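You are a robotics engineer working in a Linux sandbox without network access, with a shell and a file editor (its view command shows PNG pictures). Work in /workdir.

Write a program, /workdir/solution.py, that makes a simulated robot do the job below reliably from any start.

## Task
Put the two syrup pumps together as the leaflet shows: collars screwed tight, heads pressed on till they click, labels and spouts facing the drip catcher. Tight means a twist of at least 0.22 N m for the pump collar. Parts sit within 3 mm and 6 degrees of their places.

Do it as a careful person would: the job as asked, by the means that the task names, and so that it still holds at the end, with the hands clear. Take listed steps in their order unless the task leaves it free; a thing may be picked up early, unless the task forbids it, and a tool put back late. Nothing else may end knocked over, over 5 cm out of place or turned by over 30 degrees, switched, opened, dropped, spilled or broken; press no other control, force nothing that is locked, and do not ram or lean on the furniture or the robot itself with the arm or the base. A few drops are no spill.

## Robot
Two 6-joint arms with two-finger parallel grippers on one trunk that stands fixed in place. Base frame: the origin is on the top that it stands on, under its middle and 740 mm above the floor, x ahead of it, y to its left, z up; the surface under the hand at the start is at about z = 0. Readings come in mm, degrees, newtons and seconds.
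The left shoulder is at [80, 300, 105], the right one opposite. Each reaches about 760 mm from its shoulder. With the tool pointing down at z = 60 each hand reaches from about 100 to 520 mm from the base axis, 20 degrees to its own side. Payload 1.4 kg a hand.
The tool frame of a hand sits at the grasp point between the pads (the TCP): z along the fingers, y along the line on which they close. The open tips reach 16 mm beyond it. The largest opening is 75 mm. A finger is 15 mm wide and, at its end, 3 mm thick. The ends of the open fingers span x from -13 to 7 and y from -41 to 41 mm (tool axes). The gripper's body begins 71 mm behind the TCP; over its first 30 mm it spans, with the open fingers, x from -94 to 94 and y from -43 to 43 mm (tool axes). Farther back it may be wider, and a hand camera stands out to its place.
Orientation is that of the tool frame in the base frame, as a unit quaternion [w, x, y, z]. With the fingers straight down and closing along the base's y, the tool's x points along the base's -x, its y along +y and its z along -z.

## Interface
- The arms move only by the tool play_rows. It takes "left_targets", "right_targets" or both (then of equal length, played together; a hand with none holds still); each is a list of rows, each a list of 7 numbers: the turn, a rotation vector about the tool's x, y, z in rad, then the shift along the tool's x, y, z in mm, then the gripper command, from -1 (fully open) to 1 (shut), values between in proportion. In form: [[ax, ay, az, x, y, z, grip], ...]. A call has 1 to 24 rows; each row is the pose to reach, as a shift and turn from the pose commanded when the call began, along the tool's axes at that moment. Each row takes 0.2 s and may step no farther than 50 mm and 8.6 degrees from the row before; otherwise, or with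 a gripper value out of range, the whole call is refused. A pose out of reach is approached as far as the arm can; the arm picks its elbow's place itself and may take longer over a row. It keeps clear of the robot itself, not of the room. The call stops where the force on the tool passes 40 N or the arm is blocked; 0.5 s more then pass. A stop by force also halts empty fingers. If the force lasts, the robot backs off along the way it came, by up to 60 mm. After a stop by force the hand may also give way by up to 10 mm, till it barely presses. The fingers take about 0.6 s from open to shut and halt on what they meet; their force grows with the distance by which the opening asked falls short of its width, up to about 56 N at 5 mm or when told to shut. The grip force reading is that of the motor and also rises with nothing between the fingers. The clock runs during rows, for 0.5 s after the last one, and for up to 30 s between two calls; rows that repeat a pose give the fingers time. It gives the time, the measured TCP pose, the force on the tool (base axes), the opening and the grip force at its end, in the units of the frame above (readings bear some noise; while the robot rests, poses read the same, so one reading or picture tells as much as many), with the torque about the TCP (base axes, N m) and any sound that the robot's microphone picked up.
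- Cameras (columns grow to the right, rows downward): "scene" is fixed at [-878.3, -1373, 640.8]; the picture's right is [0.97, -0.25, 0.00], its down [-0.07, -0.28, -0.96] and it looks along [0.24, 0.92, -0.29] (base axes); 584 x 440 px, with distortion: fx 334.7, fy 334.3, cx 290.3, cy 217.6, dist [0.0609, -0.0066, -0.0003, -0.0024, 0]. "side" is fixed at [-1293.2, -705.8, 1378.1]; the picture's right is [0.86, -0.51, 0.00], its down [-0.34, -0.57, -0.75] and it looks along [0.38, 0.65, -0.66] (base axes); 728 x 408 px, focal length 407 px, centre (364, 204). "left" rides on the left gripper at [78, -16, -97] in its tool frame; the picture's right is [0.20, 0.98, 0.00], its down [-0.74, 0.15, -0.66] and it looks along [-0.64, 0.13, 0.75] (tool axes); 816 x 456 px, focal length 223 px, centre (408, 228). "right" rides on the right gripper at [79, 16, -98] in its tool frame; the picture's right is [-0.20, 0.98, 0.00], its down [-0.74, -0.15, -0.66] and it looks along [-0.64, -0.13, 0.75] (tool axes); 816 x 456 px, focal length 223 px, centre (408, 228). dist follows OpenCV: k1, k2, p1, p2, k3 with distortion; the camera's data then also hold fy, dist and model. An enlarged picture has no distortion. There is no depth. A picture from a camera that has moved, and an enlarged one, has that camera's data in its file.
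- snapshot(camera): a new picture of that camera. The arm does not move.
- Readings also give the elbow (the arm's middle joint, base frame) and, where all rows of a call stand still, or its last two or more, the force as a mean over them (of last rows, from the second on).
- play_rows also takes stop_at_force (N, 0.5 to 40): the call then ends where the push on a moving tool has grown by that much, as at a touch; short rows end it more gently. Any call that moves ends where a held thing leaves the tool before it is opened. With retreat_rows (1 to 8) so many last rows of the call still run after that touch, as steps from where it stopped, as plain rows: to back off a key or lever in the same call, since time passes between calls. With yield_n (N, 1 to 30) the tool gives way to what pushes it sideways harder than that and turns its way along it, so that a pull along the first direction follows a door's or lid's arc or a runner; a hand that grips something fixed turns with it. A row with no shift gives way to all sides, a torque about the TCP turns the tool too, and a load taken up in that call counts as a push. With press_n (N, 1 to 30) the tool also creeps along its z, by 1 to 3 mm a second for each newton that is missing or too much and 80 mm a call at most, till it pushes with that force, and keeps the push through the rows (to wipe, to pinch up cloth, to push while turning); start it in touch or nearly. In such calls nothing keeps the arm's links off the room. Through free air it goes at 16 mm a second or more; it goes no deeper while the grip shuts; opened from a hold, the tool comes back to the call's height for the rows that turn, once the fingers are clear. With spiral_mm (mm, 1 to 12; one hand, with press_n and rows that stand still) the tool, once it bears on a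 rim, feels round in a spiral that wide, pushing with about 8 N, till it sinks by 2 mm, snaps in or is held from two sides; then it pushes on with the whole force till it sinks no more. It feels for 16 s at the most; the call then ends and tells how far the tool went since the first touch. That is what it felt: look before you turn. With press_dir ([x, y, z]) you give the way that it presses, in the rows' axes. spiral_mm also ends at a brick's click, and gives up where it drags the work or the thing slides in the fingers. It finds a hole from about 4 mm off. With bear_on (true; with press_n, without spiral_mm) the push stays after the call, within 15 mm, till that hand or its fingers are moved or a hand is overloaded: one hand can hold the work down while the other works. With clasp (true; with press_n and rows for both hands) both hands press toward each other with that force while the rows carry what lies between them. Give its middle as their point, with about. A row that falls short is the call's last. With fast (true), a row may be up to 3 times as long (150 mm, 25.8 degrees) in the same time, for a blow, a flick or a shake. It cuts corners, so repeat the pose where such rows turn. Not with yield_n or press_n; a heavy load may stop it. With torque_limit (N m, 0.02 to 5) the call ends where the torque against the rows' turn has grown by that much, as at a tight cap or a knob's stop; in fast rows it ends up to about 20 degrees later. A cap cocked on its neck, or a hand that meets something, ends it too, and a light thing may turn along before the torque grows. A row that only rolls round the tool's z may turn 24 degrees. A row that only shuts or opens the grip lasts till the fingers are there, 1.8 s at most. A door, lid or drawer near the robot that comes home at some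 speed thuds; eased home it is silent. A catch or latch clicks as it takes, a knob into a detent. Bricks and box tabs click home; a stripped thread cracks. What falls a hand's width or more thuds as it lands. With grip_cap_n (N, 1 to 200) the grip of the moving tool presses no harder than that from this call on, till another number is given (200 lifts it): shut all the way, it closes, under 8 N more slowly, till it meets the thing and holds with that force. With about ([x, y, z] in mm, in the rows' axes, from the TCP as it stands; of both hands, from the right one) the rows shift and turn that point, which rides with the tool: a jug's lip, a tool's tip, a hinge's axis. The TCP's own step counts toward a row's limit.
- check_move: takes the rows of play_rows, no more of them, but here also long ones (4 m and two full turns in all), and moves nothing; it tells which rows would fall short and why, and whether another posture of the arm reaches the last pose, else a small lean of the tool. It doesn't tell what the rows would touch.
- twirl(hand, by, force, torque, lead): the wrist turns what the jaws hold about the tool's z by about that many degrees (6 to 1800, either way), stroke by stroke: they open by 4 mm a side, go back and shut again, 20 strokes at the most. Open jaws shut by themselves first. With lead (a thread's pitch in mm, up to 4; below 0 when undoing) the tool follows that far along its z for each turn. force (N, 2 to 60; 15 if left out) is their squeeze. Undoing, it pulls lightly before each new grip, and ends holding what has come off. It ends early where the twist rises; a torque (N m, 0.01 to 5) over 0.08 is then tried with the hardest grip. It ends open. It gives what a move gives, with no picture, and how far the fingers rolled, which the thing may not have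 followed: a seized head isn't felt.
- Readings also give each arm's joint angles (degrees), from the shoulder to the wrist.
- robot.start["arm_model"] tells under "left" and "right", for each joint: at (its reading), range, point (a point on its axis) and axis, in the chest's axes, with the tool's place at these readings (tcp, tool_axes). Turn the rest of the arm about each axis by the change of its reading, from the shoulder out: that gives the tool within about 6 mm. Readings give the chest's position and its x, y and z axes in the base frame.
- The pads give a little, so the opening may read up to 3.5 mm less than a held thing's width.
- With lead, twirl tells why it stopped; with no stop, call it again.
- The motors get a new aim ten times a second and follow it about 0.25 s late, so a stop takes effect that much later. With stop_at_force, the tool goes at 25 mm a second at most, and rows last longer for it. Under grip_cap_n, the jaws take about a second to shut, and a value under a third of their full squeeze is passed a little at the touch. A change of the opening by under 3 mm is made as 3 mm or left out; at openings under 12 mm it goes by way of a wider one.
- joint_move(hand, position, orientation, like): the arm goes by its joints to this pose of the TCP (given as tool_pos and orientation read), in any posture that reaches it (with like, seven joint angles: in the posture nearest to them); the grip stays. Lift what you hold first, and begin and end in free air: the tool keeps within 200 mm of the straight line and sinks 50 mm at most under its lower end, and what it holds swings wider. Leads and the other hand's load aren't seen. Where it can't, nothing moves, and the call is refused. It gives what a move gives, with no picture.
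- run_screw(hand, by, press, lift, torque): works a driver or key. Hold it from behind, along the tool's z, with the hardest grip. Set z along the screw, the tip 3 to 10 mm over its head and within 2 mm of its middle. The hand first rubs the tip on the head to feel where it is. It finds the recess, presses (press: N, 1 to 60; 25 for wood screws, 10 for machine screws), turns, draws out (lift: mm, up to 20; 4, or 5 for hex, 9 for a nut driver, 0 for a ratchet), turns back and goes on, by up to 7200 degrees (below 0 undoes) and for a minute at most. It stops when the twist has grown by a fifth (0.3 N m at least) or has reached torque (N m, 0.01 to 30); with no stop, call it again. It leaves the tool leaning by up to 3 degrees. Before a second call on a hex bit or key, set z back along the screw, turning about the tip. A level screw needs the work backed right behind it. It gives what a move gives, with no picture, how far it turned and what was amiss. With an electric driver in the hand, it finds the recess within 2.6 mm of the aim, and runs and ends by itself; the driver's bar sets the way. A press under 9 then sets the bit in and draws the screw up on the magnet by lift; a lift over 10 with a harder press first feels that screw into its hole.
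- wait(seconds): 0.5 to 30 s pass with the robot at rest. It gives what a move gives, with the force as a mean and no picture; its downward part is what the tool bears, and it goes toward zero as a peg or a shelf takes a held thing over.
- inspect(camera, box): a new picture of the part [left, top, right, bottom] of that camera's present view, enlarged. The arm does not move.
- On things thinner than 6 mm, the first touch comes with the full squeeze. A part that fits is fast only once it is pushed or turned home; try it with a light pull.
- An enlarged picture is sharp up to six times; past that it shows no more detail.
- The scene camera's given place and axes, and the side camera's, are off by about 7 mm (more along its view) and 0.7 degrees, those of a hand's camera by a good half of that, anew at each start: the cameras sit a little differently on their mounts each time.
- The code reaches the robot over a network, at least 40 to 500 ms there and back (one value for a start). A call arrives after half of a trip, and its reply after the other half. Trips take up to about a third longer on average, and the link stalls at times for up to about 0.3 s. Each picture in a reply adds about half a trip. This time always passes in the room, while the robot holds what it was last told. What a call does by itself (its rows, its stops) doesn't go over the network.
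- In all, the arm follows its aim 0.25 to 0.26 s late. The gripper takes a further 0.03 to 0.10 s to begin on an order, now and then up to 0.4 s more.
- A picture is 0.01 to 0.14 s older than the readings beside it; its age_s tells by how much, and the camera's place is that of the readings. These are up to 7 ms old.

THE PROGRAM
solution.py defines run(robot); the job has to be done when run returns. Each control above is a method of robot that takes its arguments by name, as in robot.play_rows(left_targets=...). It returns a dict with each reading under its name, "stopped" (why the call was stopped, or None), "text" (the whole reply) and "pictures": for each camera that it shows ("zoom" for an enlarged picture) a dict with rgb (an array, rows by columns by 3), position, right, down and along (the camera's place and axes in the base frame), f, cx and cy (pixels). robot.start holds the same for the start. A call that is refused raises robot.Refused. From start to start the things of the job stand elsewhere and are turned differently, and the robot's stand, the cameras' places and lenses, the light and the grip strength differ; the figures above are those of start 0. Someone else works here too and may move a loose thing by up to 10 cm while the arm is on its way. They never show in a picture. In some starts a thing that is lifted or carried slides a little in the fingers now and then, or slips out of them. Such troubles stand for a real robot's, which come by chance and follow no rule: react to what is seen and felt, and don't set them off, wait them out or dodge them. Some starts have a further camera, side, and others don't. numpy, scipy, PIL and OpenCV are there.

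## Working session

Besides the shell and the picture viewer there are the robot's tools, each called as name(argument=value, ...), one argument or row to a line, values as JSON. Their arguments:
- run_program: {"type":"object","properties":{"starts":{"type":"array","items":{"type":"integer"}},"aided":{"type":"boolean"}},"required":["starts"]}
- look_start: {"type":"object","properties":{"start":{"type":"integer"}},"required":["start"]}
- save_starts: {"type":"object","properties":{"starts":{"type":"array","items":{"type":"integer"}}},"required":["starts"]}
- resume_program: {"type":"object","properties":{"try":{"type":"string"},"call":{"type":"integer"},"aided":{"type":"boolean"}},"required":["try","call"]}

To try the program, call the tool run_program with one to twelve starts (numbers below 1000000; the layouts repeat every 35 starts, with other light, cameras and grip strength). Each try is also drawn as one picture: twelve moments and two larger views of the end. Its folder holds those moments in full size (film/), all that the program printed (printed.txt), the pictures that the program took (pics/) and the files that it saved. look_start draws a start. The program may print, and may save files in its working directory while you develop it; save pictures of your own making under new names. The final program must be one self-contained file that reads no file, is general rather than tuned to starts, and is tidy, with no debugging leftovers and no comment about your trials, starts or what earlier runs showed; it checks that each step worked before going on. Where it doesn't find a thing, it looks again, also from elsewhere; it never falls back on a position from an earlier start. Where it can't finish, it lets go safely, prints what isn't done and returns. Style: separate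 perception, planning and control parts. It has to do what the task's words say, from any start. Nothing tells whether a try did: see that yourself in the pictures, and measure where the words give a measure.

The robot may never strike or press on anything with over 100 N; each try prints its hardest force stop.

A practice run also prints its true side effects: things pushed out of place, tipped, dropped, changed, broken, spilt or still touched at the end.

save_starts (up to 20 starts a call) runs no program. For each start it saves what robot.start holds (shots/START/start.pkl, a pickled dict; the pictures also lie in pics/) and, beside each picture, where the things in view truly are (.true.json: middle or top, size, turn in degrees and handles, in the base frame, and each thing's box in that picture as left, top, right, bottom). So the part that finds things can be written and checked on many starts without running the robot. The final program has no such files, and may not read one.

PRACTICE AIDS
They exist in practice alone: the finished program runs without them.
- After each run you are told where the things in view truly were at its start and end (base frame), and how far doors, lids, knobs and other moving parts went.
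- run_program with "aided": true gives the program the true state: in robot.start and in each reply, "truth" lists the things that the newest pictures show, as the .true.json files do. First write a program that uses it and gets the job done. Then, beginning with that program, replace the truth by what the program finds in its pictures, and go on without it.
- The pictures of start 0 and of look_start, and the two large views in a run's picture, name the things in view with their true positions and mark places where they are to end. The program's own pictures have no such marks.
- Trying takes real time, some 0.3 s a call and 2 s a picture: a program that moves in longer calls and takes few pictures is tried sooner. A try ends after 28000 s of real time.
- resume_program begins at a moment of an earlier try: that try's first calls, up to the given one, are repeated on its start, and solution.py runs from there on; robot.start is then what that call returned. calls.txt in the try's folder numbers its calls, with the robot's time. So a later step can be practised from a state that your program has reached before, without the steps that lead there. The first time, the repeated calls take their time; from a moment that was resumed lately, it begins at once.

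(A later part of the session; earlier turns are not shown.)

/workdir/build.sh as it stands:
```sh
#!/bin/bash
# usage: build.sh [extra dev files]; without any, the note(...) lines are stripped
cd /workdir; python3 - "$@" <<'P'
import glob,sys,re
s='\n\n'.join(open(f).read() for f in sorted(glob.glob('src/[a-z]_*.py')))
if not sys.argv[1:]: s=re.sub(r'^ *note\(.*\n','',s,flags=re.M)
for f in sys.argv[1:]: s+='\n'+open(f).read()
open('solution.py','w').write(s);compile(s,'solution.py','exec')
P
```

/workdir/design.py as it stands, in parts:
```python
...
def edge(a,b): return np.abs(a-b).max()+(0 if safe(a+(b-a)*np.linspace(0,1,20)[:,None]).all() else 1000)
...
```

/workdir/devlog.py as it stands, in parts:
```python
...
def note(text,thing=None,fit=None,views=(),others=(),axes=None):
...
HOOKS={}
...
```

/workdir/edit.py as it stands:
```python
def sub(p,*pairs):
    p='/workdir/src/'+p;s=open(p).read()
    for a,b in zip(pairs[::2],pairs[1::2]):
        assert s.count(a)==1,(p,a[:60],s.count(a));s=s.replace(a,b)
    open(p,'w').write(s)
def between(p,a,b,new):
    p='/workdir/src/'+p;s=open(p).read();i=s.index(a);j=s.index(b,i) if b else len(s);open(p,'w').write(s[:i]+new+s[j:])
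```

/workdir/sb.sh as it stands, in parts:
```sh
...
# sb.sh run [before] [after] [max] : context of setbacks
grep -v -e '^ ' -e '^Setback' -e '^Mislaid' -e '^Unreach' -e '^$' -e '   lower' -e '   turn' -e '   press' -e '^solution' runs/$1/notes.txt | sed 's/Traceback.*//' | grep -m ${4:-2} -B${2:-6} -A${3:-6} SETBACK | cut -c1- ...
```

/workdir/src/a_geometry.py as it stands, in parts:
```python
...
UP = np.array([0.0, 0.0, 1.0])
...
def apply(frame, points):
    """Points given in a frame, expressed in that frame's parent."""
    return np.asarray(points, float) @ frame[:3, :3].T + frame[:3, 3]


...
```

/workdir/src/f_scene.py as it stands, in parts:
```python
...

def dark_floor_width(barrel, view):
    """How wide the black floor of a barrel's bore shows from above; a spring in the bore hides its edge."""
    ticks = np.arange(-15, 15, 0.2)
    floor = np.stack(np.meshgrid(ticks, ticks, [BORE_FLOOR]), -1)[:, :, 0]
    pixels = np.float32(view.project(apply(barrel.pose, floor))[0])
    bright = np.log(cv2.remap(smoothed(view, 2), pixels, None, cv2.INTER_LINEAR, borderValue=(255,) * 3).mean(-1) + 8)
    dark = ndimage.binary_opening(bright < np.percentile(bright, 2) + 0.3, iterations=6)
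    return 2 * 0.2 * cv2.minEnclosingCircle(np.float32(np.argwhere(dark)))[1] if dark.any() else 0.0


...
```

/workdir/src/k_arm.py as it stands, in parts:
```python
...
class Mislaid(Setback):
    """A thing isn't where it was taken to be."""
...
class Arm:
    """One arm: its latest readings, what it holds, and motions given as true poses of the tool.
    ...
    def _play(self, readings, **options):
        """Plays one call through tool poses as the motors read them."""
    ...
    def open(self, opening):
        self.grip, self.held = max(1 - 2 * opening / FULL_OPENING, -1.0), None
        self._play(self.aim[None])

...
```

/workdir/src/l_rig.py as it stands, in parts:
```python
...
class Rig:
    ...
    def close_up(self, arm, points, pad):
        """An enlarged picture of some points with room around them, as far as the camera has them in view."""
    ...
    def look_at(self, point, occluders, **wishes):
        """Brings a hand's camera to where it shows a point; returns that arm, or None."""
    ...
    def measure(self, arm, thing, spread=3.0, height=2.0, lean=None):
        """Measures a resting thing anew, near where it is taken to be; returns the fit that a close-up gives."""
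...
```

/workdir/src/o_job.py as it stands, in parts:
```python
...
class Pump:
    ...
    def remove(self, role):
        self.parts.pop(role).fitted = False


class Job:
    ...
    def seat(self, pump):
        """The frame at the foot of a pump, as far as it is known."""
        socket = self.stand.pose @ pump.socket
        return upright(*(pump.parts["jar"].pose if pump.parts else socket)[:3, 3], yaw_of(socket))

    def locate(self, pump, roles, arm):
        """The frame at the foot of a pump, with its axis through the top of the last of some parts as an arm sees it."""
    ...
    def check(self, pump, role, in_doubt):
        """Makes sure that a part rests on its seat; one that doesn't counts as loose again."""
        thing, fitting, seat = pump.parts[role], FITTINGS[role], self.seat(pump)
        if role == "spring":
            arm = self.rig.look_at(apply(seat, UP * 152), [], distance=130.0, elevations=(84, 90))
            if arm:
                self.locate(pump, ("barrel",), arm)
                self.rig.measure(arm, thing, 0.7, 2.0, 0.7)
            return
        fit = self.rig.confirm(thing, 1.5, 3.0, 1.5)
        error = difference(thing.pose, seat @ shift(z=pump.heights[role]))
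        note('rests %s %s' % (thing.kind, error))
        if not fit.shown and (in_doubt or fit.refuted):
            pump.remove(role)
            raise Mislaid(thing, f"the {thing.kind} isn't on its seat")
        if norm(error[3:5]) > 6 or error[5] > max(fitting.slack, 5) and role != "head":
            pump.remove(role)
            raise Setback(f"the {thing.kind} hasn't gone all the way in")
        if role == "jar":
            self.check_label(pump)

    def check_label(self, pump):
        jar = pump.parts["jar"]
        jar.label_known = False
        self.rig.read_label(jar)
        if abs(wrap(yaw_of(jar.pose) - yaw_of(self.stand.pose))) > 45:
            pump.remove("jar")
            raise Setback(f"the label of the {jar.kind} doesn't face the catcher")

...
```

```bash
cd /workdir && cat src/g_paths.py src/e_finding.py
```

```text
# ======================================================================================
# Planning: clearance and paths
# ======================================================================================

CRUISE_HEIGHT, CARRY_HEIGHT, PATH_MARGIN = 155.0, 20.0, 18.0
JOINT_WEIGHTS = np.array([1.0, 1.0, 1.0, 0.6, 0.5, 0.4])


@lru_cache(maxsize=None)
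def hand_points(opening):
    """Points that cover the hand, in the tool frame, and the room to leave around each."""
    fingers = np.vstack([apply(body.pose, FINGER.solids[0].surface(9.0)) for body in finger_bodies(np.eye(4), opening)])
    tips = np.vstack([apply(body.pose, FINGER.solids[0].surface(4.0)) for body in finger_bodies(np.eye(4), opening)])
    points = np.vstack([tips[tips[:, 2] > -2], fingers[fingers[:, 2] <= -2], PALM.surface[::4], HAND_CAMERA.surface[::6]])
    return points, np.clip(-points[:, 2] / 20 - 1, 0, 5)


def from_segment(points, start, end):
    offsets, way = points - start, np.subtract(end, start)
    return norm(offsets - np.clip((offsets * way).sum(-1) / (way * way).sum(-1), 0, 1)[..., None] * way)


def from_arm_feet(points):
    """How far points are from the room that the robot keeps free around the feet of its arms."""
    local = np.stack([points[..., 0], np.abs(points[..., 1]), points[..., 2]], -1) - arm_base("left") * (1, 1, 0)
    return np.minimum(from_segment(local, (0, -68, 24), (0, 68, 24)) - 52, from_segment(local, UP * 30, UP * 119) - 62)


@dataclass
class Space:
    """Where one arm may move, with its jaws at some opening and perhaps a load (posed in the tool frame)."""
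    model: ArmModel
    obstacles: list
    opening: float
    load: Body = None
    floor: float = 0.0
    keep_level: bool = False

    def postures(self, tools):
        """Joint readings for the tool poses; NaN where the arm can't take them with some reserve."""
        joints = self.model.motor_angles(tools)
        return np.where((joint_margin(joints) > 1.5)[..., None] & (joints[..., 2:3] > 24), joints, np.nan)

    @cached_property
    def _points(self):
        """Points that cover the hand with its load, in the tool frame, and the room to leave around each."""
        points, room = hand_points(round(self.opening))
        carried = apply(self.load.pose, self.load.shape.surface[::3]) if self.load else np.zeros((0, 3))
        return np.vstack([points, carried]), np.concatenate([room, np.zeros(len(carried))])

    def _parts(self, joints):
        """The hand with its load, and the links, each as points per posture and the room they need."""
        points, room = self._points
        tools, pivots = self.model.tool(joints), arm_frames(self.model.hand, joints)[0]
        links = [(pivots[:, k] + (pivots[:, k + 1] - pivots[:, k]) * share, LINK_RADII[k - 1])
                 for k, shares in ((1, (0.6, 0.8, 1.0)), (2, (0.2, 0.4, 0.6, 0.8)), (3, (0, 0.5, 1))) for share in shares]
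        return [(points @ tools[:, :3, :3].transpose(0, 2, 1) + tools[:, None, :3, 3], room),
                (np.stack([link[0] for link in links], 1), np.array([link[1] for link in links]))]

    def _own_clearance(self, joints):
        """How far postures keep from those that the robot refuses as being too near to itself."""
        pivots, _, tools = arm_frames(self.model.hand, joints)
        foot, shoulder, elbow, _, wrist, _ = np.moveaxis(pivots[:, :, None], 1, 0)
        points, hand = self._points[0], hand_points(round(self.opening))[0]
        whole, fingers, camera = (part @ tools[:, :3, :3].transpose(0, 2, 1) + tools[:, None, :3, 3] for part in (
            points[(points[:, 0] < 20) | (points[:, 2] > -80)][::3], hand[hand[:, 2] > -70][::2],
            np.array([[87, -16 * SIDE[self.model.hand], -114]])))
        gaps = [((wrist - foot) * unit(shoulder - foot)).sum(-1) - 40, from_arm_feet(fingers), from_arm_feet(camera) - 15]
        return np.hstack(gaps + [from_segment(part, shoulder, elbow) - 60 for part in (whole, camera)]).min(1)

    def survey(self, joints, enough=25.0):
        """For postures (N, 6): the least distance to anything, up to enough, and the lowest height."""
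        parts = self._parts(joints)
        lowest = np.min([(points[..., 2] - room).min(1) for points, room in parts], 0)
        least = np.minimum(np.minimum(lowest - self.floor, enough), self._own_clearance(joints))
        for points, room in parts:
            low, high = points.min(1) - room.max() - enough, points.max(1) + room.max() + enough
            for body in self.obstacles:
                body_low, body_high = body.bounds
                rows = np.flatnonzero(((low < body_high) & (high > body_low)).all(1))
                reach = (room + enough)[:, None]
                row, column = np.nonzero(((points[rows] > body_low - reach) & (points[rows] < body_high + reach)).all(-1))
                if len(row):
                    np.minimum.at(least, rows[row], body.distance(points[rows[row], column]) - room[column])
        return least, lowest

    def clearance(self, joints, enough=25.0):
        """Least distance to anything for postures of any batch shape; -99 where there is no posture."""
        valid = np.isfinite(joints).all(-1)
        least = np.full(valid.shape, -99.0)
        if valid.any():
            least[valid] = self.survey(joints[valid], enough)[0]
        return least

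    def _levelled(self, joints, level_tool):
        """The postures changed so that the load is as upright as at the given tool pose."""
        tools = self.model.tool(joints)
        leaning = tools[:, :3, :3] @ level_tool[2, :3]
        righting = Rotation.from_rotvec(unit(np.cross(leaning, UP)) * np.arccos(np.clip(leaning[:, 2:], -1, 1)))
        return self.model.motor_angles(pose(righting.as_matrix() @ tools[:, :3, :3], tools[:, :3, 3]))

    def _leg(self, start, end):
        """Postures on the direct way between two."""
        path = np.linspace(start, end, int(np.abs((end - start) * JOINT_WEIGHTS).max() / 2.2) + 3)
        if self.keep_level:
            path[1:-1] = self._levelled(path[1:-1], self.model.tool(start))
        return path

    def _stops(self, start, goal, count):
        """Postures to pass through: straight up and back from both ends, and scattered above the way between."""
        share = np.clip(RANDOM.uniform(-0.2, 1.2, (count, 1)), 0, 1)
        stops = start + (goal - start) * share + RANDOM.normal(size=(count, 6)) * RANDOM.uniform(0, 30, (count, 1))
        stops[:, 1] -= RANDOM.uniform(0, 45, count)
        if self.keep_level:
            stops = self._levelled(stops, self.model.tool(start))
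        exits = [moved(tool @ shift(z=-back * way), (0, 0, up * way)) for tool in self.model.tool(np.array([start, goal]))
                 for back, up in ((0, 1), (0.6, 0.6), (1, 0)) for way in (30, 70, 120, 180)]
        stops = np.vstack([self.model.motor_angles(np.array(exits)), stops])
        return stops[(joint_margin(stops) > 3) & (stops[:, 2] > 20)]

    def _rule(self, ends, margin, height):
        """A test for postures that keep the margin and the height, as far as the way's two ends allow."""
        places, (end_least, end_lowest) = self.model.tool(ends)[:, :3, 3], self.survey(ends)

        def allowed(joints):
            least, lowest = self.survey(joints)
            gone = norm(self.model.tool(joints)[:, None, :3, 3] - places)
            return ((least >= np.minimum((end_least - 1.5 + 0.12 * gone).min(1), margin))
                    & (lowest >= np.minimum((end_lowest - 30 + 0.6 * gone).min(1), height)))
        return allowed

    def _search(self, stops, allowed):
        """A short path of allowed legs from the first stop to the second, or None."""
        @lru_cache(maxsize=None)
        def passable(first, second):
            leg = self._leg(stops[first], stops[second])
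            return joint_margin(leg[1:-1]).min() > 0.5 and np.abs(np.diff(leg, axis=0)).max() < 12 and allowed(leg).all()

        lengths = norm((stops[:, None] - stops) * JOINT_WEIGHTS)
        lengths += lengths ** 2 / 40 + 2
        for _ in range(60):
            onward, chain = dijkstra(lengths, indices=1, return_predecessors=True)[1], [0]
            while chain[-1] > 1 or len(chain) == 1:
                chain.append(onward[chain[-1]])
            if chain[-1] < 0:
                return None
            blocked = [leg for leg in zip(chain, chain[1:]) if not passable(*leg)]
            for first, second in blocked:
                lengths[first, second] = lengths[second, first] = 0
            if not blocked:
                path = [stops[0]]
                while len(chain) > 1:
                    skip = next(k for k in range(len(chain) - 1, 0, -1) if passable(chain[0], chain[k]))
                    path, chain = [*path, *self._leg(stops[chain[0]], stops[chain[skip]])[1:]], chain[skip:]
        return None

    def route(self, start, goal):
        """Postures that lead clear of everything from start to goal, or None."""
        ends = np.array([start, goal])
        heights = (CARRY_HEIGHT, CARRY_HEIGHT) if self.load else (CRUISE_HEIGHT, 60.0)
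        for margin, height, count in zip((PATH_MARGIN, PATH_MARGIN, 8.0), (*heights, 0.0), (120, 300, 900)):
            allowed, stops = self._rule(ends, margin, height), self._stops(start, goal, count)
            path = self._search(ends, allowed)
            if path is None:
                path = self._search(np.vstack([ends, stops[allowed(stops)]]), allowed)
            if path is not None:
                return path
        return None
# ======================================================================================
# Perception: finding things by their colours
# ======================================================================================

TABLE, GREY, WHITE, DARK, BLUE, BROWN, YELLOW, SPECKLED = range(8)
LEVELS = np.array([4.0, 9.0, 15.0, 22.0, 30.0, 42.0, 56.0, 72.0, 95.0, 120.0])
CELL = 3.0
WORK_AREA = np.array([[-39.0, -780.0], [720.0, 840.0]])


@dataclass(frozen=True)
class Look:
    """How many things of a kind there are, and how they show.

    period: the turn after which one looks alike (0 if it is round). support: the share of its
    edges that pictures usually show. tilts: how it can rest, the usual way first.
    """
    count: int
    colour: int
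    period: float
    support: float
    tilts: tuple = (0,)


LOOKS = {
    "leaflet": Look(2, WHITE, 360, 0.4),
    "brown jar": Look(1, BROWN, 90, 0.36, (0, 90)),
    "honey jar": Look(1, YELLOW, 90, 0.36, (0, 90)),
    "drainer": Look(2, BLUE, 360, 0.48),
    "stand": Look(1, GREY, 360, 0.5),
    "catcher": Look(1, GREY, 180, 0.62, (0, 180)),
    "barrel": Look(2, WHITE, 0, 0.6, (85,)),
    "plunger": Look(2, WHITE, 0, 0.55, (0, 94)),
    "collar": Look(2, DARK, 0, 0.62, (0, 180, 90)),
    "head": Look(2, GREY, 360, 0.62, (0, 180, 110, -110)),
    "spring": Look(2, SPECKLED, 0, 0.42, (0, 90)),
}


def resting(kind, tilt=0.0, x=0.0, y=0.0, yaw=0.0):
    """The pose of a thing that lies on the table with its middle over (x, y)."""
    shape = SHAPES[kind]
    rotation = turn(2, yaw) @ turn(1 if kind == "head" else 0, tilt)
    middle = rotation @ shape.middle
    return pose(rotation, (x - middle[0], y - middle[1], -(shape.surface @ rotation[2]).min()))


def ramp(values, low, high):
    return np.clip((values - low) / (high - low), 0, 1)


def tones(view):
    """Brightness, redness and yellowness of each pixel, on logarithmic scales."""
    red, green, blue = np.moveaxis(np.log(smoothed(view, 1) + 4), -1, 0)
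    return np.stack([(red + green + blue) / 3, red - green, green - blue], -1)


def robot_mask(view):
    if "robot" not in view.cache:
        view.cache["robot"] = covered(view, [*view.own_hand(), *view.robot], 3)
    return view.cache["robot"]


def table_tone(view):
    """The typical tone of the table in a view."""
    pixels, depth = view.project(np.mgrid[0:440:8, -430:430:8, 0:1].reshape(3, -1).T.astype(float))
    column, row = np.round(pixels[view.inside(pixels, depth)]).astype(int).T
    free = ~robot_mask(view)[row, column]
    samples = tones(view)[row[free], column[free]] if free.sum() > 50 else tones(view)[::4, ::4].reshape(-1, 3)
    warm = samples[(np.abs(samples[:, 1] - 0.23) < 0.14) & (np.abs(samples[:, 2] - 0.37) < 0.14)]
    return np.median(warm if len(warm) > len(samples) / 5 else samples, 0)


def colour_shares(view):
    """How far each pixel has each of the colours, judged against the table's tone."""
    bright, red, yellow = np.moveaxis(tones(view) - table_tone(view), -1, 0)
    detail = np.abs(bright - cv2.GaussianBlur(bright, (0, 0), 4.0))
    blue = ramp(-red, 0.19, 0.25)
    grey = ramp(-0.55 * red - 0.83 * yellow, 0.05, 0.15) * (1 - blue)
    return np.stack([1 - ramp(np.hypot(red, yellow), 0.06, 0.14), grey, grey * ramp(bright, -0.5, 0.1),
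                     grey * ramp(-bright, -0.45, 0.1), blue,
                     ramp(red, 0.12, 0.25) * ramp(-red, -0.9, -0.7) * ramp(-yellow, -0.9, -0.65),
                     ramp(yellow, 0.5, 0.8) * ramp(-red, -0.6, -0.4),
                     ramp(cv2.GaussianBlur(detail, (0, 0), 1.2), 0.04, 0.14) * ramp(-yellow, -0.25, -0.1) * (1 - blue)],
                    -1).astype(np.float32)


class Evidence:
    """The colours that several views agree on, at each cell and level over a part of the table."""

    def __init__(self, views, hidden=(), area=WORK_AREA):
        self.corner, self.size = area[0], ((area[1] - area[0]) / CELL).astype(int)
        self.cells = cells = np.moveaxis(np.indices(self.size), 0, -1) * CELL + self.corner
        self.taken = np.zeros(self.size, np.uint8)
        sums = np.zeros((len(LEVELS), *self.size, 9), np.float32)
        for view in views:
            free = np.float32(~(robot_mask(view) | covered(view, hidden, 2)))[..., None]
            shares = np.concatenate([colour_shares(view) * free, free], -1)
            slant = np.hypot(norm(cells - view.eye[:2]), view.eye[2])
            ahead = (cells - view.eye[:2]) @ view.camera[:2, 2] + (40 - view.eye[2]) * view.camera[2, 2] > 60
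            weight = np.float32(ahead * np.minimum(1, 400 / slant) ** 3 * np.minimum(1, view.eye[2] / slant / 0.6))
            lens = np.array([[view.focal, 0, view.centre[0]], [0, view.focal, view.centre[1]], [0, 0, 1]])
            for level, total in zip(LEVELS, sums):
                plane = np.column_stack([(0, CELL, 0), (CELL, 0, 0), np.append(self.corner, level) - view.eye])
                total += weight[..., None] * cv2.warpPerspective(
                    shares, lens @ view.camera[:3, :3].T @ plane, tuple(map(int, self.size[::-1])),
                    flags=cv2.INTER_LINEAR | cv2.WARP_INVERSE_MAP)
        self.seen = sums[..., -1]
        self.shares = np.moveaxis(sums[..., :-1] / (self.seen[..., None] + 0.02), -1, 0)
        self.ground = self.shares[TABLE] + self.shares[BLUE]

    def explain(self, thing):
        """Takes a known thing out of the evidence; only a drainer may have other things on it."""
        footprint = np.zeros(self.size, np.uint8)
        for skin in thing.shape.skins:
            outline = np.round((apply(thing.pose, skin)[:, :2] - self.corner) / CELL).astype(np.int32)
            cv2.fillConvexPoly(footprint, cv2.convexHull(np.ascontiguousarray(outline[:, ::-1])), 1)
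        self.taken |= footprint
        self.shares[BLUE if thing.kind == "drainer" else slice(GREY, None)] *= ~ndimage.binary_dilation(footprint)

    def _mean(self, volume, cells, offsets):
        """Mean of a volume over offsets (x, y in mm and a level's number) from each cell."""
        where = np.clip(cells[:, None] + np.round(offsets[:, :2] / CELL).astype(int), 0, self.size - 1)
        return volume[offsets[:, 2].astype(int), where[..., 0], where[..., 1]].mean(1)

    def candidates(self, kind, tilt, count):
        """The best places, as (score, pose), where the kind's colour fills its form and stops around it."""
        look, radius = LOOKS[kind], SHAPES[kind].radius
        inner, outer = template(kind, tilt)
        volume = self.shares[look.colour] ** 2
        surround = np.maximum(volume, 0.7 - self.ground)
        stride = max(int(radius / 45), 1)
        core = inner[np.argmin(norm(inner[:, :2]) + 0.01 * inner[:, 2])]
        likely = ndimage.maximum_filter(volume[int(core[2])], 2 * int(norm(core[:2]) / CELL) + 3) > 0.12
        cells = np.argwhere(likely[::stride, ::stride]) * stride
        period = 360 if tilt % 180 else look.period or 1
        found = []
        for yaw in np.arange(0, period, np.clip(500 / radius, 4, 15)):
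            within, around = inner @ turn(2, yaw).T, outer @ turn(2, yaw).T
            best = cells[np.argsort(self._mean(surround, cells, around[::10]) - self._mean(volume, cells, within[::8]))[:1000]]
            score = self._mean(volume, best, within) - self._mean(surround, best, around)
            found += [(score[k], *best[k] * CELL + self.corner, yaw) for k in np.argsort(-score)[:500]]
        found, chosen = np.array(sorted(found, reverse=True)).reshape(-1, 4), []
        while len(found) and len(chosen) < count and found[0, 0] > 0.08:
            score, x, y, yaw = found[0]
            chosen.append((score, resting(kind, tilt, x, y, yaw)))
            found = found[(norm(found[:, 1:3] - (x, y)) > 0.6 * radius) | (np.abs(wrap(found[:, 3] - yaw, period)) > 50)]
        return chosen

    def clutter(self):
        """A body that encloses all that is neither bare table nor explained."""
        unknown = ~ndimage.binary_dilation(self.taken, iterations=4) & (self.seen[0] > 0.05)
        filled = np.logical_and.accumulate(self.shares[TABLE, :7] < 0.25) & unknown
        filled = ndimage.binary_opening(filled, np.ones((1, 4, 4)))[:, ::2, ::2]
        heights = np.where(filled, LEVELS[:7, None, None] + 5, -1).max(0)
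        return Body(Relief(heights, 2 * CELL), shift(*self.corner))


class Relief(Shape):
    """A shape given by its height over each cell of a grid."""

    def __init__(self, heights, step):
        levels = np.arange(0, 96, step)
        self.heights, self.step = heights, step
        self.grid = np.float32((ndimage.distance_transform_edt(levels > heights[..., None]) - 0.5) * step)
        self.low, self.high = np.zeros(3), (np.array(self.grid.shape) - 1) * step
        self.middle, self.radius = self.high / 2, norm(self.high) / 2

    def without(self, bodies):
        """The relief cleared where bodies, posed in its frame, stand."""
        heights = self.heights.copy()
        for body in bodies:
            low, high = np.maximum(np.array(body.bounds)[:, :2] / self.step + [[-2], [3]], 0).astype(int)
            heights[low[0]:high[0], low[1]:high[1]] = -1
        return Relief(heights, self.step)


@lru_cache(maxsize=None)
def template(kind, tilt):
    """Offsets (x, y, level's number) that lie within a resting thing, and just around it."""
    shape, frame = SHAPES[kind], resting(kind, tilt)
    ticks = np.linspace(-1, 1, 121) * (shape.radius + 12)
    offsets = np.stack(np.meshgrid(ticks, ticks, np.arange(len(LEVELS)), indexing="ij"), -1).reshape(-1, 3)
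    points = apply(inverse(frame), np.column_stack([offsets[:, :2], LEVELS[offsets[:, 2].astype(int)]]))
    distance = np.min([solid.distance(points) for solid in shape.solids], 0)
    inside = distance < -0.5
    footprint = np.repeat(distance.reshape(-1, len(LEVELS)).min(1), len(LEVELS))
    around = (footprint > 4) & (footprint < 12) & np.isin(offsets[:, 2], np.unique(offsets[inside, 2])[:3])
    if kind == "leaflet":
        front = (points[:, 1] < -65) & (offsets[:, 2] == 0)
        inside, around = (distance < 1.5) & front, (footprint > 4) & (footprint < 25) & front
    if kind == "plunger":
        inside &= points[:, 2] > 28
        around = (distance > 3) & (distance < 8) & (points[:, 2] > 28)
    if kind == "head" and tilt == 0:
        spout_level = LEVELS[offsets[:, 2].astype(int)] == 22
        inside, around = inside & spout_level, (distance > 3) & (distance < 10) & spout_level
    pick = np.random.default_rng(0).choice
    return offsets[pick(np.flatnonzero(inside), 120)], offsets[pick(np.flatnonzero(around), 120)]
```

```bash
cd /workdir && export OMP_NUM_THREADS=1 && python3 - <<'P'
from edit import *
sub('o_job.py','''        if role == "spring":
            arm = self.rig.look_at(apply(seat, UP * 152), [], distance=130.0, elevations=(84, 90))
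            if arm:
                self.locate(pump, ("barrel",), arm)
                self.rig.measure(arm, thing, 0.7, 2.0, 0.7)
            return
''','''        if role == "spring":
            return self.check_spring(pump, in_doubt)
''','''    def check_label(self, pump):
''','''    def check_spring(self, pump, in_doubt):
        """Looks down the barrel's bore for the spring."""
        barrel, spring = pump.parts["barrel"], pump.parts["spring"]
        for _ in range(3):
            arm = self.rig.look_at(apply(self.seat(pump), UP * 152), [], distance=130.0, elevations=(84, 90))
            if arm:
                self.locate(pump, ("barrel",), arm)
                in_doubt = bore_is_empty(barrel, self.rig.close_up(arm, barrel.points, 10.0))
            if not in_doubt:
                return
        pump.remove("spring")
        raise Mislaid(spring, "the spring isn't in its barrel")

    def check_label(self, pump):
''')
sub('f_scene.py','''def dark_floor_width(barrel, view):
    """How wide the black floor of a barrel's bore shows from above; a spring in the bore hides its edge."""
''','''def bore_is_empty(barrel, view):
    """Whether the black floor of a barrel's bore shows in its full width from above; a spring hides its edge."""
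''','''    return 2 * 0.2 * cv2.minEnclosingCircle(np.float32(np.argwhere(dark)))[1] if dark.any() else 0.0
''','''    width = 2 * 0.2 * cv2.minEnclosingCircle(np.float32(np.argwhere(dark)))[1] if dark.any() else 0.0
    note('floor width %.1f' % width)
    return width > 13.3
''')
P
sed -n 1,400p src/b_shapes.py
```

```text
# ======================================================================================
# Geometry: shapes
# ======================================================================================


class Loft:
    """A solid whose cross-sections along z are rounded rectangles.

    A section is (z, half length, half width, corner radius, middle x, middle y).
    """

    def __init__(self, sections, frame=np.eye(4)):
        self.sections, self.frame = np.array(sorted(map(tuple, sections)), float), frame

    def section_at(self, z):
        return [np.interp(z, self.sections[:, 0], column) for column in self.sections.T[1:]]

    def distance(self, points):
        x, y, z = np.moveaxis(apply(inverse(self.frame), points), -1, 0)
        half_x, half_y, radius, middle_x, middle_y = self.section_at(z)

        def corner(a, b):
            return np.hypot(np.maximum(a, 0), np.maximum(b, 0)) + np.minimum(np.maximum(a, b), 0)

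        flat = corner(np.abs(x - middle_x) - half_x + radius, np.abs(y - middle_y) - half_y + radius) - radius
        return corner(flat, np.maximum(self.sections[0, 0] - z, z - self.sections[-1, 0]))

    def corners(self, z):
        """Middles of the four corner arcs at a height, and their radius."""
        half_x, half_y, radius, middle_x, middle_y = self.section_at(z)
        reach = np.array([[1, 1], [-1, 1], [-1, -1], [1, -1]]) * (half_x - radius, half_y - radius)
        return np.column_stack([reach + (middle_x, middle_y), np.full(4, z)]), radius

    def outline(self, z):
        middles, radius = self.corners(z)
        angles = np.radians(np.linspace(0, 90, 13) + 90 * np.arange(4)[:, None])
        arcs = middles[:, None] + radius * np.stack([np.cos(angles), np.sin(angles), 0 * angles], -1)
        return apply(self.frame, np.vstack([*arcs, arcs[0, :1]]))

    def creases(self):
        """The heights at which the outline is a sharp edge."""
        steps = np.diff(self.sections[:, :3], axis=0)
        slopes = np.degrees(np.arctan2(steps[:, 1:], steps[:, :1]))
        return self.sections[np.r_[True, np.abs(np.diff(slopes, axis=0)).max(1) > 30, True], 0]

    def ribs(self):
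        """The lengthwise edges, each as a cone: its two ends and their radii."""
        found = []
        for low, high in zip(self.sections[:-1, 0], self.sections[1:, 0]):
            (starts, start_radius), (ends, end_radius) = self.corners(low), self.corners(high)
            found += [(*apply(self.frame, a), *apply(self.frame, b), start_radius, end_radius)
                      for a, b in zip(starts, ends)]
        return sorted(set(found))

    def surface(self, spacing):
        low, high = self.sections[[0, -1], 0]
        levels = np.linspace(low, high, int((high - low) / spacing) + 2)
        points = [along_line(self.outline(z), spacing)[0] for z in levels]
        for rim in points[0], points[-1]:
            middle, rings = rim.mean(0), int(norm(rim - rim.mean(0)).max() / spacing) + 1
            points += [middle + (rim[::rings // (k + 1)] - middle) * k / rings for k in range(rings)]
        return np.vstack(points + [self.outline(z)[6::13] for z in (low, high)])


def along_line(line, spacing):
    """Evenly spaced points on a polyline, and its direction at each."""
    steps = np.diff(line, axis=0)
    lengths = np.concatenate([[0], np.cumsum(norm(steps))])
    count = max(int(lengths[-1] / spacing), 1)
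    at = (np.arange(count) + 0.5) / count * lengths[-1]
    index = np.clip(np.searchsorted(lengths, at) - 1, 0, len(steps) - 1)
    return line[index] + unit(steps[index]) * (at - lengths[index])[:, None], unit(steps[index])


def lathe(*profile, frame=np.eye(4)):
    """A round solid from (z, radius) pairs."""
    return Loft([(z, radius, radius, radius, 0, 0) for z, radius in profile], frame)


def slab(*layers, radius=0.0, frame=np.eye(4)):
    """A block from (z, (least x, most x), (least y, most y)) layers."""
    return Loft([(z, (x[1] - x[0]) / 2, (y[1] - y[0]) / 2, radius, sum(x) / 2, sum(y) / 2)
                 for z, x, y in layers], frame)


def box(x, y, z, radius=0.0):
    return slab((z[0], x, y), (z[1], x, y), radius=radius)


def rod(start, end, radius):
    way = np.subtract(end, start, dtype=float)
    return lathe((0, radius), (norm(way), radius),
                 frame=pose(Rotation.align_vectors([way], [UP])[0].as_matrix(), start))


def patch(corner, first_side, second_side):
    """The outline of a printed rectangle."""
    return np.add(corner, np.array([[0, 0], [1, 0], [1, 1], [0, 1], [0, 0]]) @ np.array([first_side, second_side]))


class Shape:
    """The form of one kind of thing: solids less hollows, and the edges that pictures show of it."""

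    def __init__(self, solids, hollows=(), marks=()):
        self.solids, self.hollows, self.marks = solids, hollows, marks
        outlines = np.vstack([solid.outline(z) for solid in solids for z in solid.sections[:, 0]])
        self.low, self.high = outlines.min(0), outlines.max(0)
        self.middle, self.radius = (self.low + self.high) / 2, norm(self.high - self.low) / 2
        self.step = max(0.6, (np.prod(self.high - self.low) / 4e5) ** (1 / 3))

    def exact_distance(self, points):
        solid = np.min([solid.distance(points) for solid in self.solids], 0)
        return np.max([solid] + [-hollow.distance(points) for hollow in self.hollows], 0)

    @cached_property
    def grid(self):
        axes = [np.arange(low, high + self.step, self.step) for low, high in zip(self.low, self.high)]
        return self.exact_distance(np.stack(np.meshgrid(*axes, indexing="ij"), -1)).astype(np.float32)

    def distance(self, points):
        """Signed distance of points, given in the shape's frame, from its surface."""
        boxed = np.clip(points, self.low, self.high)
        inner = ndimage.map_coordinates(self.grid, np.moveaxis((boxed - self.low) / self.step, -1, 0),
                                        order=1, mode="nearest")
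        outer = norm(points - boxed)
        return np.where(outer > 0, np.hypot(np.maximum(inner, 0), outer), inner)

    def blocks(self, points, eye, margin):
        """Which points are hidden from the eye by the shape, grown by the margin."""
        way = eye - points + 1e-9
        ends = np.stack([(self.low - margin - points) / way, (self.high + margin - points) / way])
        first, last = np.maximum(ends.min(0).max(1), 0), np.minimum(ends.max(0).min(1), 1)
        hidden, crossing = np.zeros(len(points), bool), first < last
        share = first[crossing, None] + (last - first)[crossing, None] * np.linspace(0, 1, 36 if self.radius < 100 else 60) ** 1.4
        probes = points[crossing, None] + share[..., None] * way[crossing, None]
        hidden[crossing] = self.distance(probes).min(1, initial=np.inf) < margin
        return hidden

    @cached_property
    def fixed_edges(self):
        """Points a millimetre apart on the outlines and marks, and their directions."""
        lines = [solid.outline(z) for solid in self.solids for z in solid.creases()]
        lines += [hollow.outline(z) for hollow in self.hollows for z in hollow.sections[:, 0]]
        points, ways = (np.vstack(part) for part in zip(*(along_line(line, 1.0) for line in (*lines, *self.marks))))
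        on_surface = np.abs(self.exact_distance(points)) < 0.35
        return points[on_surface], ways[on_surface]

    @cached_property
    def ribs(self):
        return np.array([rib for solid in self.solids for rib in solid.ribs()])

    def edges(self, eye, spacing):
        """Points on the edges and on the contours as seen from the eye, and their directions."""
        start, end, radii = self.ribs[:, :3], self.ribs[:, 3:6], self.ribs[:, 6:]
        length, axis = norm(end - start), unit(end - start)
        height = ((eye - start) * axis).sum(1)
        outward = eye - start - height[:, None] * axis
        cosine = (radii[:, 0] + (radii[:, 1] - radii[:, 0]) * height / length) / norm(outward)
        stride = max(int(round(spacing)), 1)
        found = [(self.fixed_edges[0][::stride], self.fixed_edges[1][::stride])]
        for k in np.flatnonzero(np.abs(cosine) < 1):
            sideways = np.sqrt(1 - cosine[k] ** 2) * np.cross(axis[k], unit(outward[k]))
            for side in (1, -1) if radii[k].any() else (0,):
                normal = cosine[k] * unit(outward[k]) + side * sideways
                found.append(along_line(np.array([start[k], end[k]]) + np.outer(radii[k], normal), stride))
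        return np.vstack([part[0] for part in found]), np.vstack([part[1] for part in found])

    @cached_property
    def skins(self):
        """For each solid, points that cover its outside."""
        spacing = np.clip(self.radius / 9, 4.0, 12.0)
        skins = [solid.surface(spacing) for solid in self.solids]
        return [skin[np.unique(np.round(skin / spacing * 3), axis=0, return_index=True)[1]] for skin in skins]

    @cached_property
    def surface(self):
        points = np.vstack(self.skins)
        return points[np.abs(self.exact_distance(points)) < 0.5]


@dataclass(eq=False)
class Body:
    """A shape at a place."""
    shape: Shape
    pose: np.ndarray

    @property
    def middle(self):
        return apply(self.pose, self.shape.middle)

    @property
    def points(self):
        return apply(self.pose, self.shape.surface)

    @property
    def bounds(self):
        reach = np.abs(self.pose[:3, :3]) @ (self.shape.high - self.shape.low) / 2
        return self.middle - reach, self.middle + reach

    def distance(self, points):
        return self.shape.distance(apply(inverse(self.pose), points))

    def hides(self, points, eye, margin):
        back = inverse(self.pose)
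        return self.shape.blocks(apply(back, points), apply(back, eye), margin)


def span(half, middle=0.0):
    return middle - half, middle + half


SOCKET_X, SOCKET_Y, STAND_FLOOR, STAND_TOP, TRAY_Y, TRAY_RIM = 46.0, 30.1, 8.0, 48.0, -31.7, 15.0
JAR_TOP, BARREL_SEAT, BARREL_TOP, BORE_FLOOR = 134.0, 118.0, 133.0, 65.0
SPRING_TOP, PLUNGER_TOP, COLLAR_TOP, HEAD_TOP, CATCHER_TOP = 30.0, 75.0, 31.0, 27.0, 17.0
COIL_RADIUS, COIL_PITCH, WIRE_RADIUS = 6.25, 3.69, 0.8
DRAINER_FLOOR, DRAINER_SOCKET_X = 8.0, -28.0
LABEL = patch((-20, -28, 58), (40, 0, 0), (0, 0, 34))
SPOUT = rod((0, 0, 20.6), (0, -49.9, 18), 3.55)
TRAY_WALL = ((STAND_FLOOR, 4), (10.5, 4), (TRAY_RIM, 2))

JAR = Shape([Loft([(1, 27.9, 27.9, 9.1, 0, 0), (111, 27.9, 27.9, 9.1, 0, 0), (119, 25.6, 25.6, 9.1, 0, 0)]),
             lathe((119, 16.3), (JAR_TOP, 16.3))],
            [lathe((5, 11.7), (131, 11.7), (JAR_TOP, 13.75), (JAR_TOP + 9, 13.75))])
SHAPES = {
    "stand": Shape(
        [box(span(87.3), span(65.4), (0, 7), radius=1.5),
         slab(*[(z, span(85.2), (-64.2, wall - 64.2)) for z, wall in TRAY_WALL]),
         slab(*[(z, (-85.2, wall - 85.2), (-64.2, -3)) for z, wall in TRAY_WALL]),
         slab(*[(z, (85.2 - wall, 85.2), (-64.2, -3)) for z, wall in TRAY_WALL])]
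        + [box(span(33, x), span(33, SOCKET_Y), (STAND_FLOOR, STAND_TOP)) for x in (-SOCKET_X, SOCKET_X)],
        [slab(*[(z, span(half, x), span(half, SOCKET_Y))
                for z, half in ((STAND_FLOOR, 28.8), (43, 28.8), (STAND_TOP, 31.2), (60, 31.2))])
         for x in (-SOCKET_X, SOCKET_X)],
        [patch((x - 23, SOCKET_Y - 33, 28.8), (46, 0, 0), (0, 0, 12)) for x in (-SOCKET_X, SOCKET_X)]),
    "catcher": Shape([box(span(79.3), span(26.5), (0, 16.4), radius=2)],
                     marks=[np.array([[x - 2.6, y, 16.7], [x + 2.6, y, 16.7]])
                            for x in np.linspace(-69.4, 69.4, 16) for y in (-22.3, 22.3)]
                     + [np.array([[x, -22, 16.7], [x, 22, 16.7]]) for x in (-72, 72)]),
    "brown jar": JAR,
    "honey jar": JAR,
    "barrel": Shape([lathe((0, 2.8), (3, 4), (52, 4), (63, 11.05), (BARREL_SEAT, 11.05)),
                     lathe((BARREL_SEAT, 16.2), (121, 16.2)), lathe((121, 11.5), (BARREL_TOP, 11.5))],
                    [lathe((BORE_FLOOR, 8.25), (130.3, 8.25), (BARREL_TOP, 10.05), (BARREL_TOP + 9, 10.05))]),
    "spring": Shape([lathe((0, 6.8), (29, 6.8))], [lathe((-9, 5.7), (29, 5.7), (38, 5.7))]),
    "plunger": Shape([lathe((0, 7.9), (19.4, 7.9)), lathe((19.4, 4.05), (73.1, 4.05), (PLUNGER_TOP, 2.8))]),
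    "collar": Shape([lathe((0, 21), (29, 21), (COLLAR_TOP, 19.05))],
                    [lathe((-9, 17), (0, 17), (27, 17)), lathe((20, 4.9), (COLLAR_TOP, 4.9), (40, 4.9))]),
    "head": Shape([lathe((0, 9.05), (15, 9.05)), lathe((15, 14.05), (25, 14.05), (HEAD_TOP, 12.05)),
                   SPOUT, rod((0, -49.9, 18), (0, -55.3, 11), 3.55)],
                  [lathe((-9, 4.3), (0, 4.3), (12, 4.3))]),
    "drainer": Shape([box(span(110), span(30), (0, DRAINER_FLOOR)),
                      lathe((DRAINER_FLOOR, 4), (14, 4), (19, 1.8), frame=shift(-84)),
                      lathe((DRAINER_FLOOR, 12.4), (24, 12.4), frame=shift(DRAINER_SOCKET_X)),
                      lathe((DRAINER_FLOOR, 12), (18, 12), frame=shift(28)),
                      lathe((DRAINER_FLOOR, 8.3), (48, 8.3), frame=shift(84))],
                     [lathe((DRAINER_FLOOR, 9.2), (24, 9.2), (40, 9.2), frame=shift(x)) for x in (DRAINER_SOCKET_X, 28)]),
    "leaflet": Shape([slab((3, span(210), (-97, -91)), (265, span(210), (53, 59))), box(span(210), span(96), (0, 3))]),
}

FINGER = Shape([slab((16, (-13, 7), (0, 3)), (-55, (-94, 8), (0, 21)), (-71, (-94, 8), (0, 21)))])
PALM = Shape([box((-88, 2), span(50), (-100, -71)), lathe((-195, 30), (-95, 30), frame=shift(-44))])
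HAND_CAMERA = Shape([box((72, 102), span(32), (-124, -92)), rod((-15, 0, -122), (80, 0, -112), 8)])
LINK_RADII = (38.0, 45.0, 36.0)
LINKS = [Shape([lathe((-radius / 2, radius), (length + radius / 2, radius))])
         for length, radius in zip((UPPER_ARM, np.hypot(*FOREARM), WRIST_DROP), LINK_RADII)]
ARM_FOOT = Shape([lathe((0, 46), (140, 46)), box(span(38), span(102), (0, 3))])
TRUNK = Shape([lathe((0, 57), (62, 57), (75, 44), (108, 44)), rod((0, 0, 100), (-80, 0, 400), 32)])
ROBOT_BASE = [Body(TRUNK, shift())] + [Body(ARM_FOOT, shift(*arm_base(hand)[:2])) for hand in HANDS]


def finger_bodies(tool, opening):
    return [Body(FINGER, tool @ pose(np.diag([1.0, side, 1.0]), (0, side * opening / 2, 0))) for side in (1, -1)]


def hand_bodies(tool, opening):
    return finger_bodies(tool, opening) + [Body(PALM, tool)]


def link_bodies(hand, joints):
    points, axes, _ = arm_frames(hand, joints)
    ways = unit(np.diff(points[1:5], axis=0))
    return [Body(link, pose(np.column_stack([np.cross(axes[1], way), axes[1], way]), start))
            for link, start, way in zip(LINKS, points[1:4], ways)]


def arm_bodies(hand, joints, tool, opening):
    return hand_bodies(tool, opening) + [Body(HAND_CAMERA, tool)] + link_bodies(hand, joints)
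```

```bash
cd /workdir && export OMP_NUM_THREADS=1 && grep -H "SETBACK" runs/01[4-9]*/notes.txt runs/020*/notes.txt | sed 's/Traceback.*//; s/  *File.*//' | cut -c1-130 | sed 's/runs\///; s/\/notes.txt//' | awk '{print}' | grep -E "slipped|moved|isn't where" | cut -c1-100 | head -60; cat sb.sh; cat mock.py | head -40
```

```text
018_start39:1162 t1684 SETBACK the head isn't where it wasine 2746, in g
018_start40:1125 t1795 SETBACK the head isn't where it wasine 2746, in g
018_start43:475 t809 SETBACK the spring slipped out of the fingers^^^^^^^^^^^^^^^^^^^^^^^^^^^^^^^^^^
018_start46:526 t919 SETBACK the collar isn't where it wase 2746, in g
020_start40:1072 t1722 SETBACK the head isn't where it wasine 2889, in g
020_start49:345 t536 SETBACK the barrel slipped out of the fingers^^^^^^^^^^^^^^^^^^^^^^^^^^^^^^^^^^
020_start52:1044 t1666 SETBACK the head isn't where it wasine 2889, in g
#!/bin/bash
# sb.sh run [before] [after] [max] : context of setbacks
grep -v -e '^ ' -e '^Setback' -e '^Mislaid' -e '^Unreach' -e '^$' -e '   lower' -e '   turn' -e '   press' -e '^solution' runs/$1/notes.txt | sed 's/Traceback.*//' | grep -m ${4:-2} -B${2:-6} -A${3:-6} SETBACK | cut -c1-140
"""usage: mock.py run  -- runs solution.py against an ideal robot with a cached scene (no pictures)"""
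import sys,os,pickle,time,numpy as np
run_name=sys.argv[1]
D={};exec(open('dev.py').read(),D)
V,M=D['calibrated'](run_name);SC=D['load_scene'](run_name);start=pickle.load(open(f'runs/{run_name}/log.pkl','rb'))[0][3]
G={'__name__':'solution'};import types;mod=types.ModuleType('solution');sys.modules['solution']=mod;G=mod.__dict__
exec(compile(open('solution.py').read(),'solution.py','exec'),G);globals().update({k:v for k,v in G.items() if not k.startswith('__')})
os.makedirs(f'/tmp/mock/{run_name}',exist_ok=True);os.chdir(f'/tmp/mock/{run_name}');os.system('rm -f *')
class Robot:
    class Refused(Exception): pass
    def __init__(s):
        s.T={h:pose(D['unquat'](start[h+'_orientation']),start[h+'_tool_pos']) for h in HANDS};s.o={h:75. for h in HANDS};s.t=0;s.calls=0;s.start=s.reply()
    def reply(s):
        r=dict(stopped=None,text='',time=s.t,pictures={})
        for h in HANDS:
            q=Rotation.from_matrix(s.T[h][:3,:3]).as_quat();r.update({h+'_orientation':q[[3,0,1,2]],h+'_tool_pos':s.T[h][:3,3],h+'_opening':s.o[h],h+'_wrist_force':[0,0,0],h+'_wrist_torque':[0,0,0]})
        return r
    def play_rows(s,**kw):
        for h in HANDS:
            if h+'_targets' in kw:
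                rows=np.array(kw[h+'_targets']);assert 1<=len(rows)<=24 and np.isfinite(rows).all()
                P=np.concatenate([[s.T[h]],s.T[h]@small_motion(np.c_[np.degrees(rows[:,:3]),rows[:,3:6]])]);d=difference(P[1:],P[:-1])
                assert norm(d[:,:3]).max()<8.6 and norm(d[:,3:]).max()<50
                s.T[h]=P[-1];s.t+=0.2*len(rows)+0.9;s.calls+=1
                s.o[h]=(1-rows[-1,6])*37.5 if rows[-1,6]<1 else (s.o[h]-17 if 'grip_cap_n' in kw else s.o[h])
        return s.reply()
    def snapshot(s,camera,key=None):
        C=s.T[camera]@CAMERA_MOUNT[camera];r=s.reply();s.t+=2
        r['pictures'][key or camera]=dict(rgb=np.zeros((4,4,3),np.uint8),right=C[:3,0],down=C[:3,1],along=C[:3,2],position=C[:3,3],f=223,cx=408,cy=228);return r
    def wait(s,seconds): s.t+=seconds;return s.reply()
    def inspect(s,camera,box): return s.snapshot(camera,'zoom')
G['fit_pose']=lambda body,*a,**k:Fit(body.pose,0.9,100)
def stock(self,*a,**k):
    if self.things: return
    self.things=[Thing(SHAPES[t.kind],t.pose,t.kind) for t in SC.things];self.clutter=Body(Relief(SC.clutter.shape.heights,2*CELL),SC.clutter.pose);self.extent=SC.extent
def solve(self):
    for h in HANDS: self.models[h].values=M[h].values
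    return 0.3
G['Scene'].take_stock=stock;G['Scene'].table_level=lambda s,v:0.;G['Scene'].map_the_rest=lambda s,v:0.;G['Calibration'].lower=lambda *a:0;G['Calibration'].add=lambda s,v:None;G['Calibration'].solve=solve
G['label_votes']=lambda *a:np.array([[1,1],[1,0],[1,0],[1,0.]])
```

```bash
cd /workdir && export OMP_NUM_THREADS=1 && cat > exp10.py <<'P'
# dev: the program lets things fall on purpose, to exercise the recovery
_pending={}
def _plan_drops(job):
    rng=np.random.default_rng(int(abs(job.rig.arms['left'].reading[0,3]*10+job.rig.arms['right'].reading[2,3]*1000)))
    kinds=list(rng.choice(['barrel','spring','plunger','catcher'],2,replace=False,p=[.3,.3,.3,.1]))+['collar','head']
    for k in kinds: _pending[k]=0.0 if rng.random()<0.45 else rng.uniform(0.1,0.8)
    note('DROPS %s'%_pending)
HOOKS['first']=_plan_drops
def _drop(arm):
    thing=arm.held;_pending.pop(thing.kind);note('DROP %s at %s'%(thing.kind,thing.middle))
    arm.open(arm.opening+7);arm._play(np.array([arm.aim]*3))
    raise Mislaid(thing,f"the {thing.kind} was let fall")
_lift0,_follow0=lift,Arm.follow
def lift(rig,arm):
    _lift0(rig,arm)
    if _pending.get(arm.held.kind)==0: _drop(arm)
def _follow(self,path):
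    if self.held and _pending.get(self.held.kind):
        _follow0(self,path[:max(int(len(path)*_pending[self.held.kind]),2)]);_drop(self)
    _follow0(self,path)
Arm.follow=_follow
P
./build.sh devlog.py && timeout 500 python3 mock.py 008_start0 | tail -5; tail -3 /tmp/mock/008_start0/notes.txt | cut -c1-200; ./build.sh devlog.py exp10.py
```

```text
Setback: no spring can be found.
Setback: no spring can be found.
Setback: no spring can be found.
Not done: fit the spring of the brown jar; fit the spring of the honey jar; fit the plunger of the brown jar; fit the plunger of the honey jar; fit the collar of the brown jar; tighten the collar of the brown jar; fit the collar of the honey jar; tighten the collar of the honey jar; fit the head of the brown jar; fit the head of the honey jar; set the head of the brown jar right; set the head of the honey jar right; take the hands clear.
008_start0 sim 1986 s, 574 calls, cpu 56 s
solution.Setback: no spring can be found

849 t1986 cpu 56
```

```bash
cd /workdir && sed -i "s/^G\['label_votes'\]=/G['bore_is_empty']=lambda *a:False;G['label_votes']=/" mock.py && ./build.sh devlog.py exp10.py
```

```text
(no output)
```

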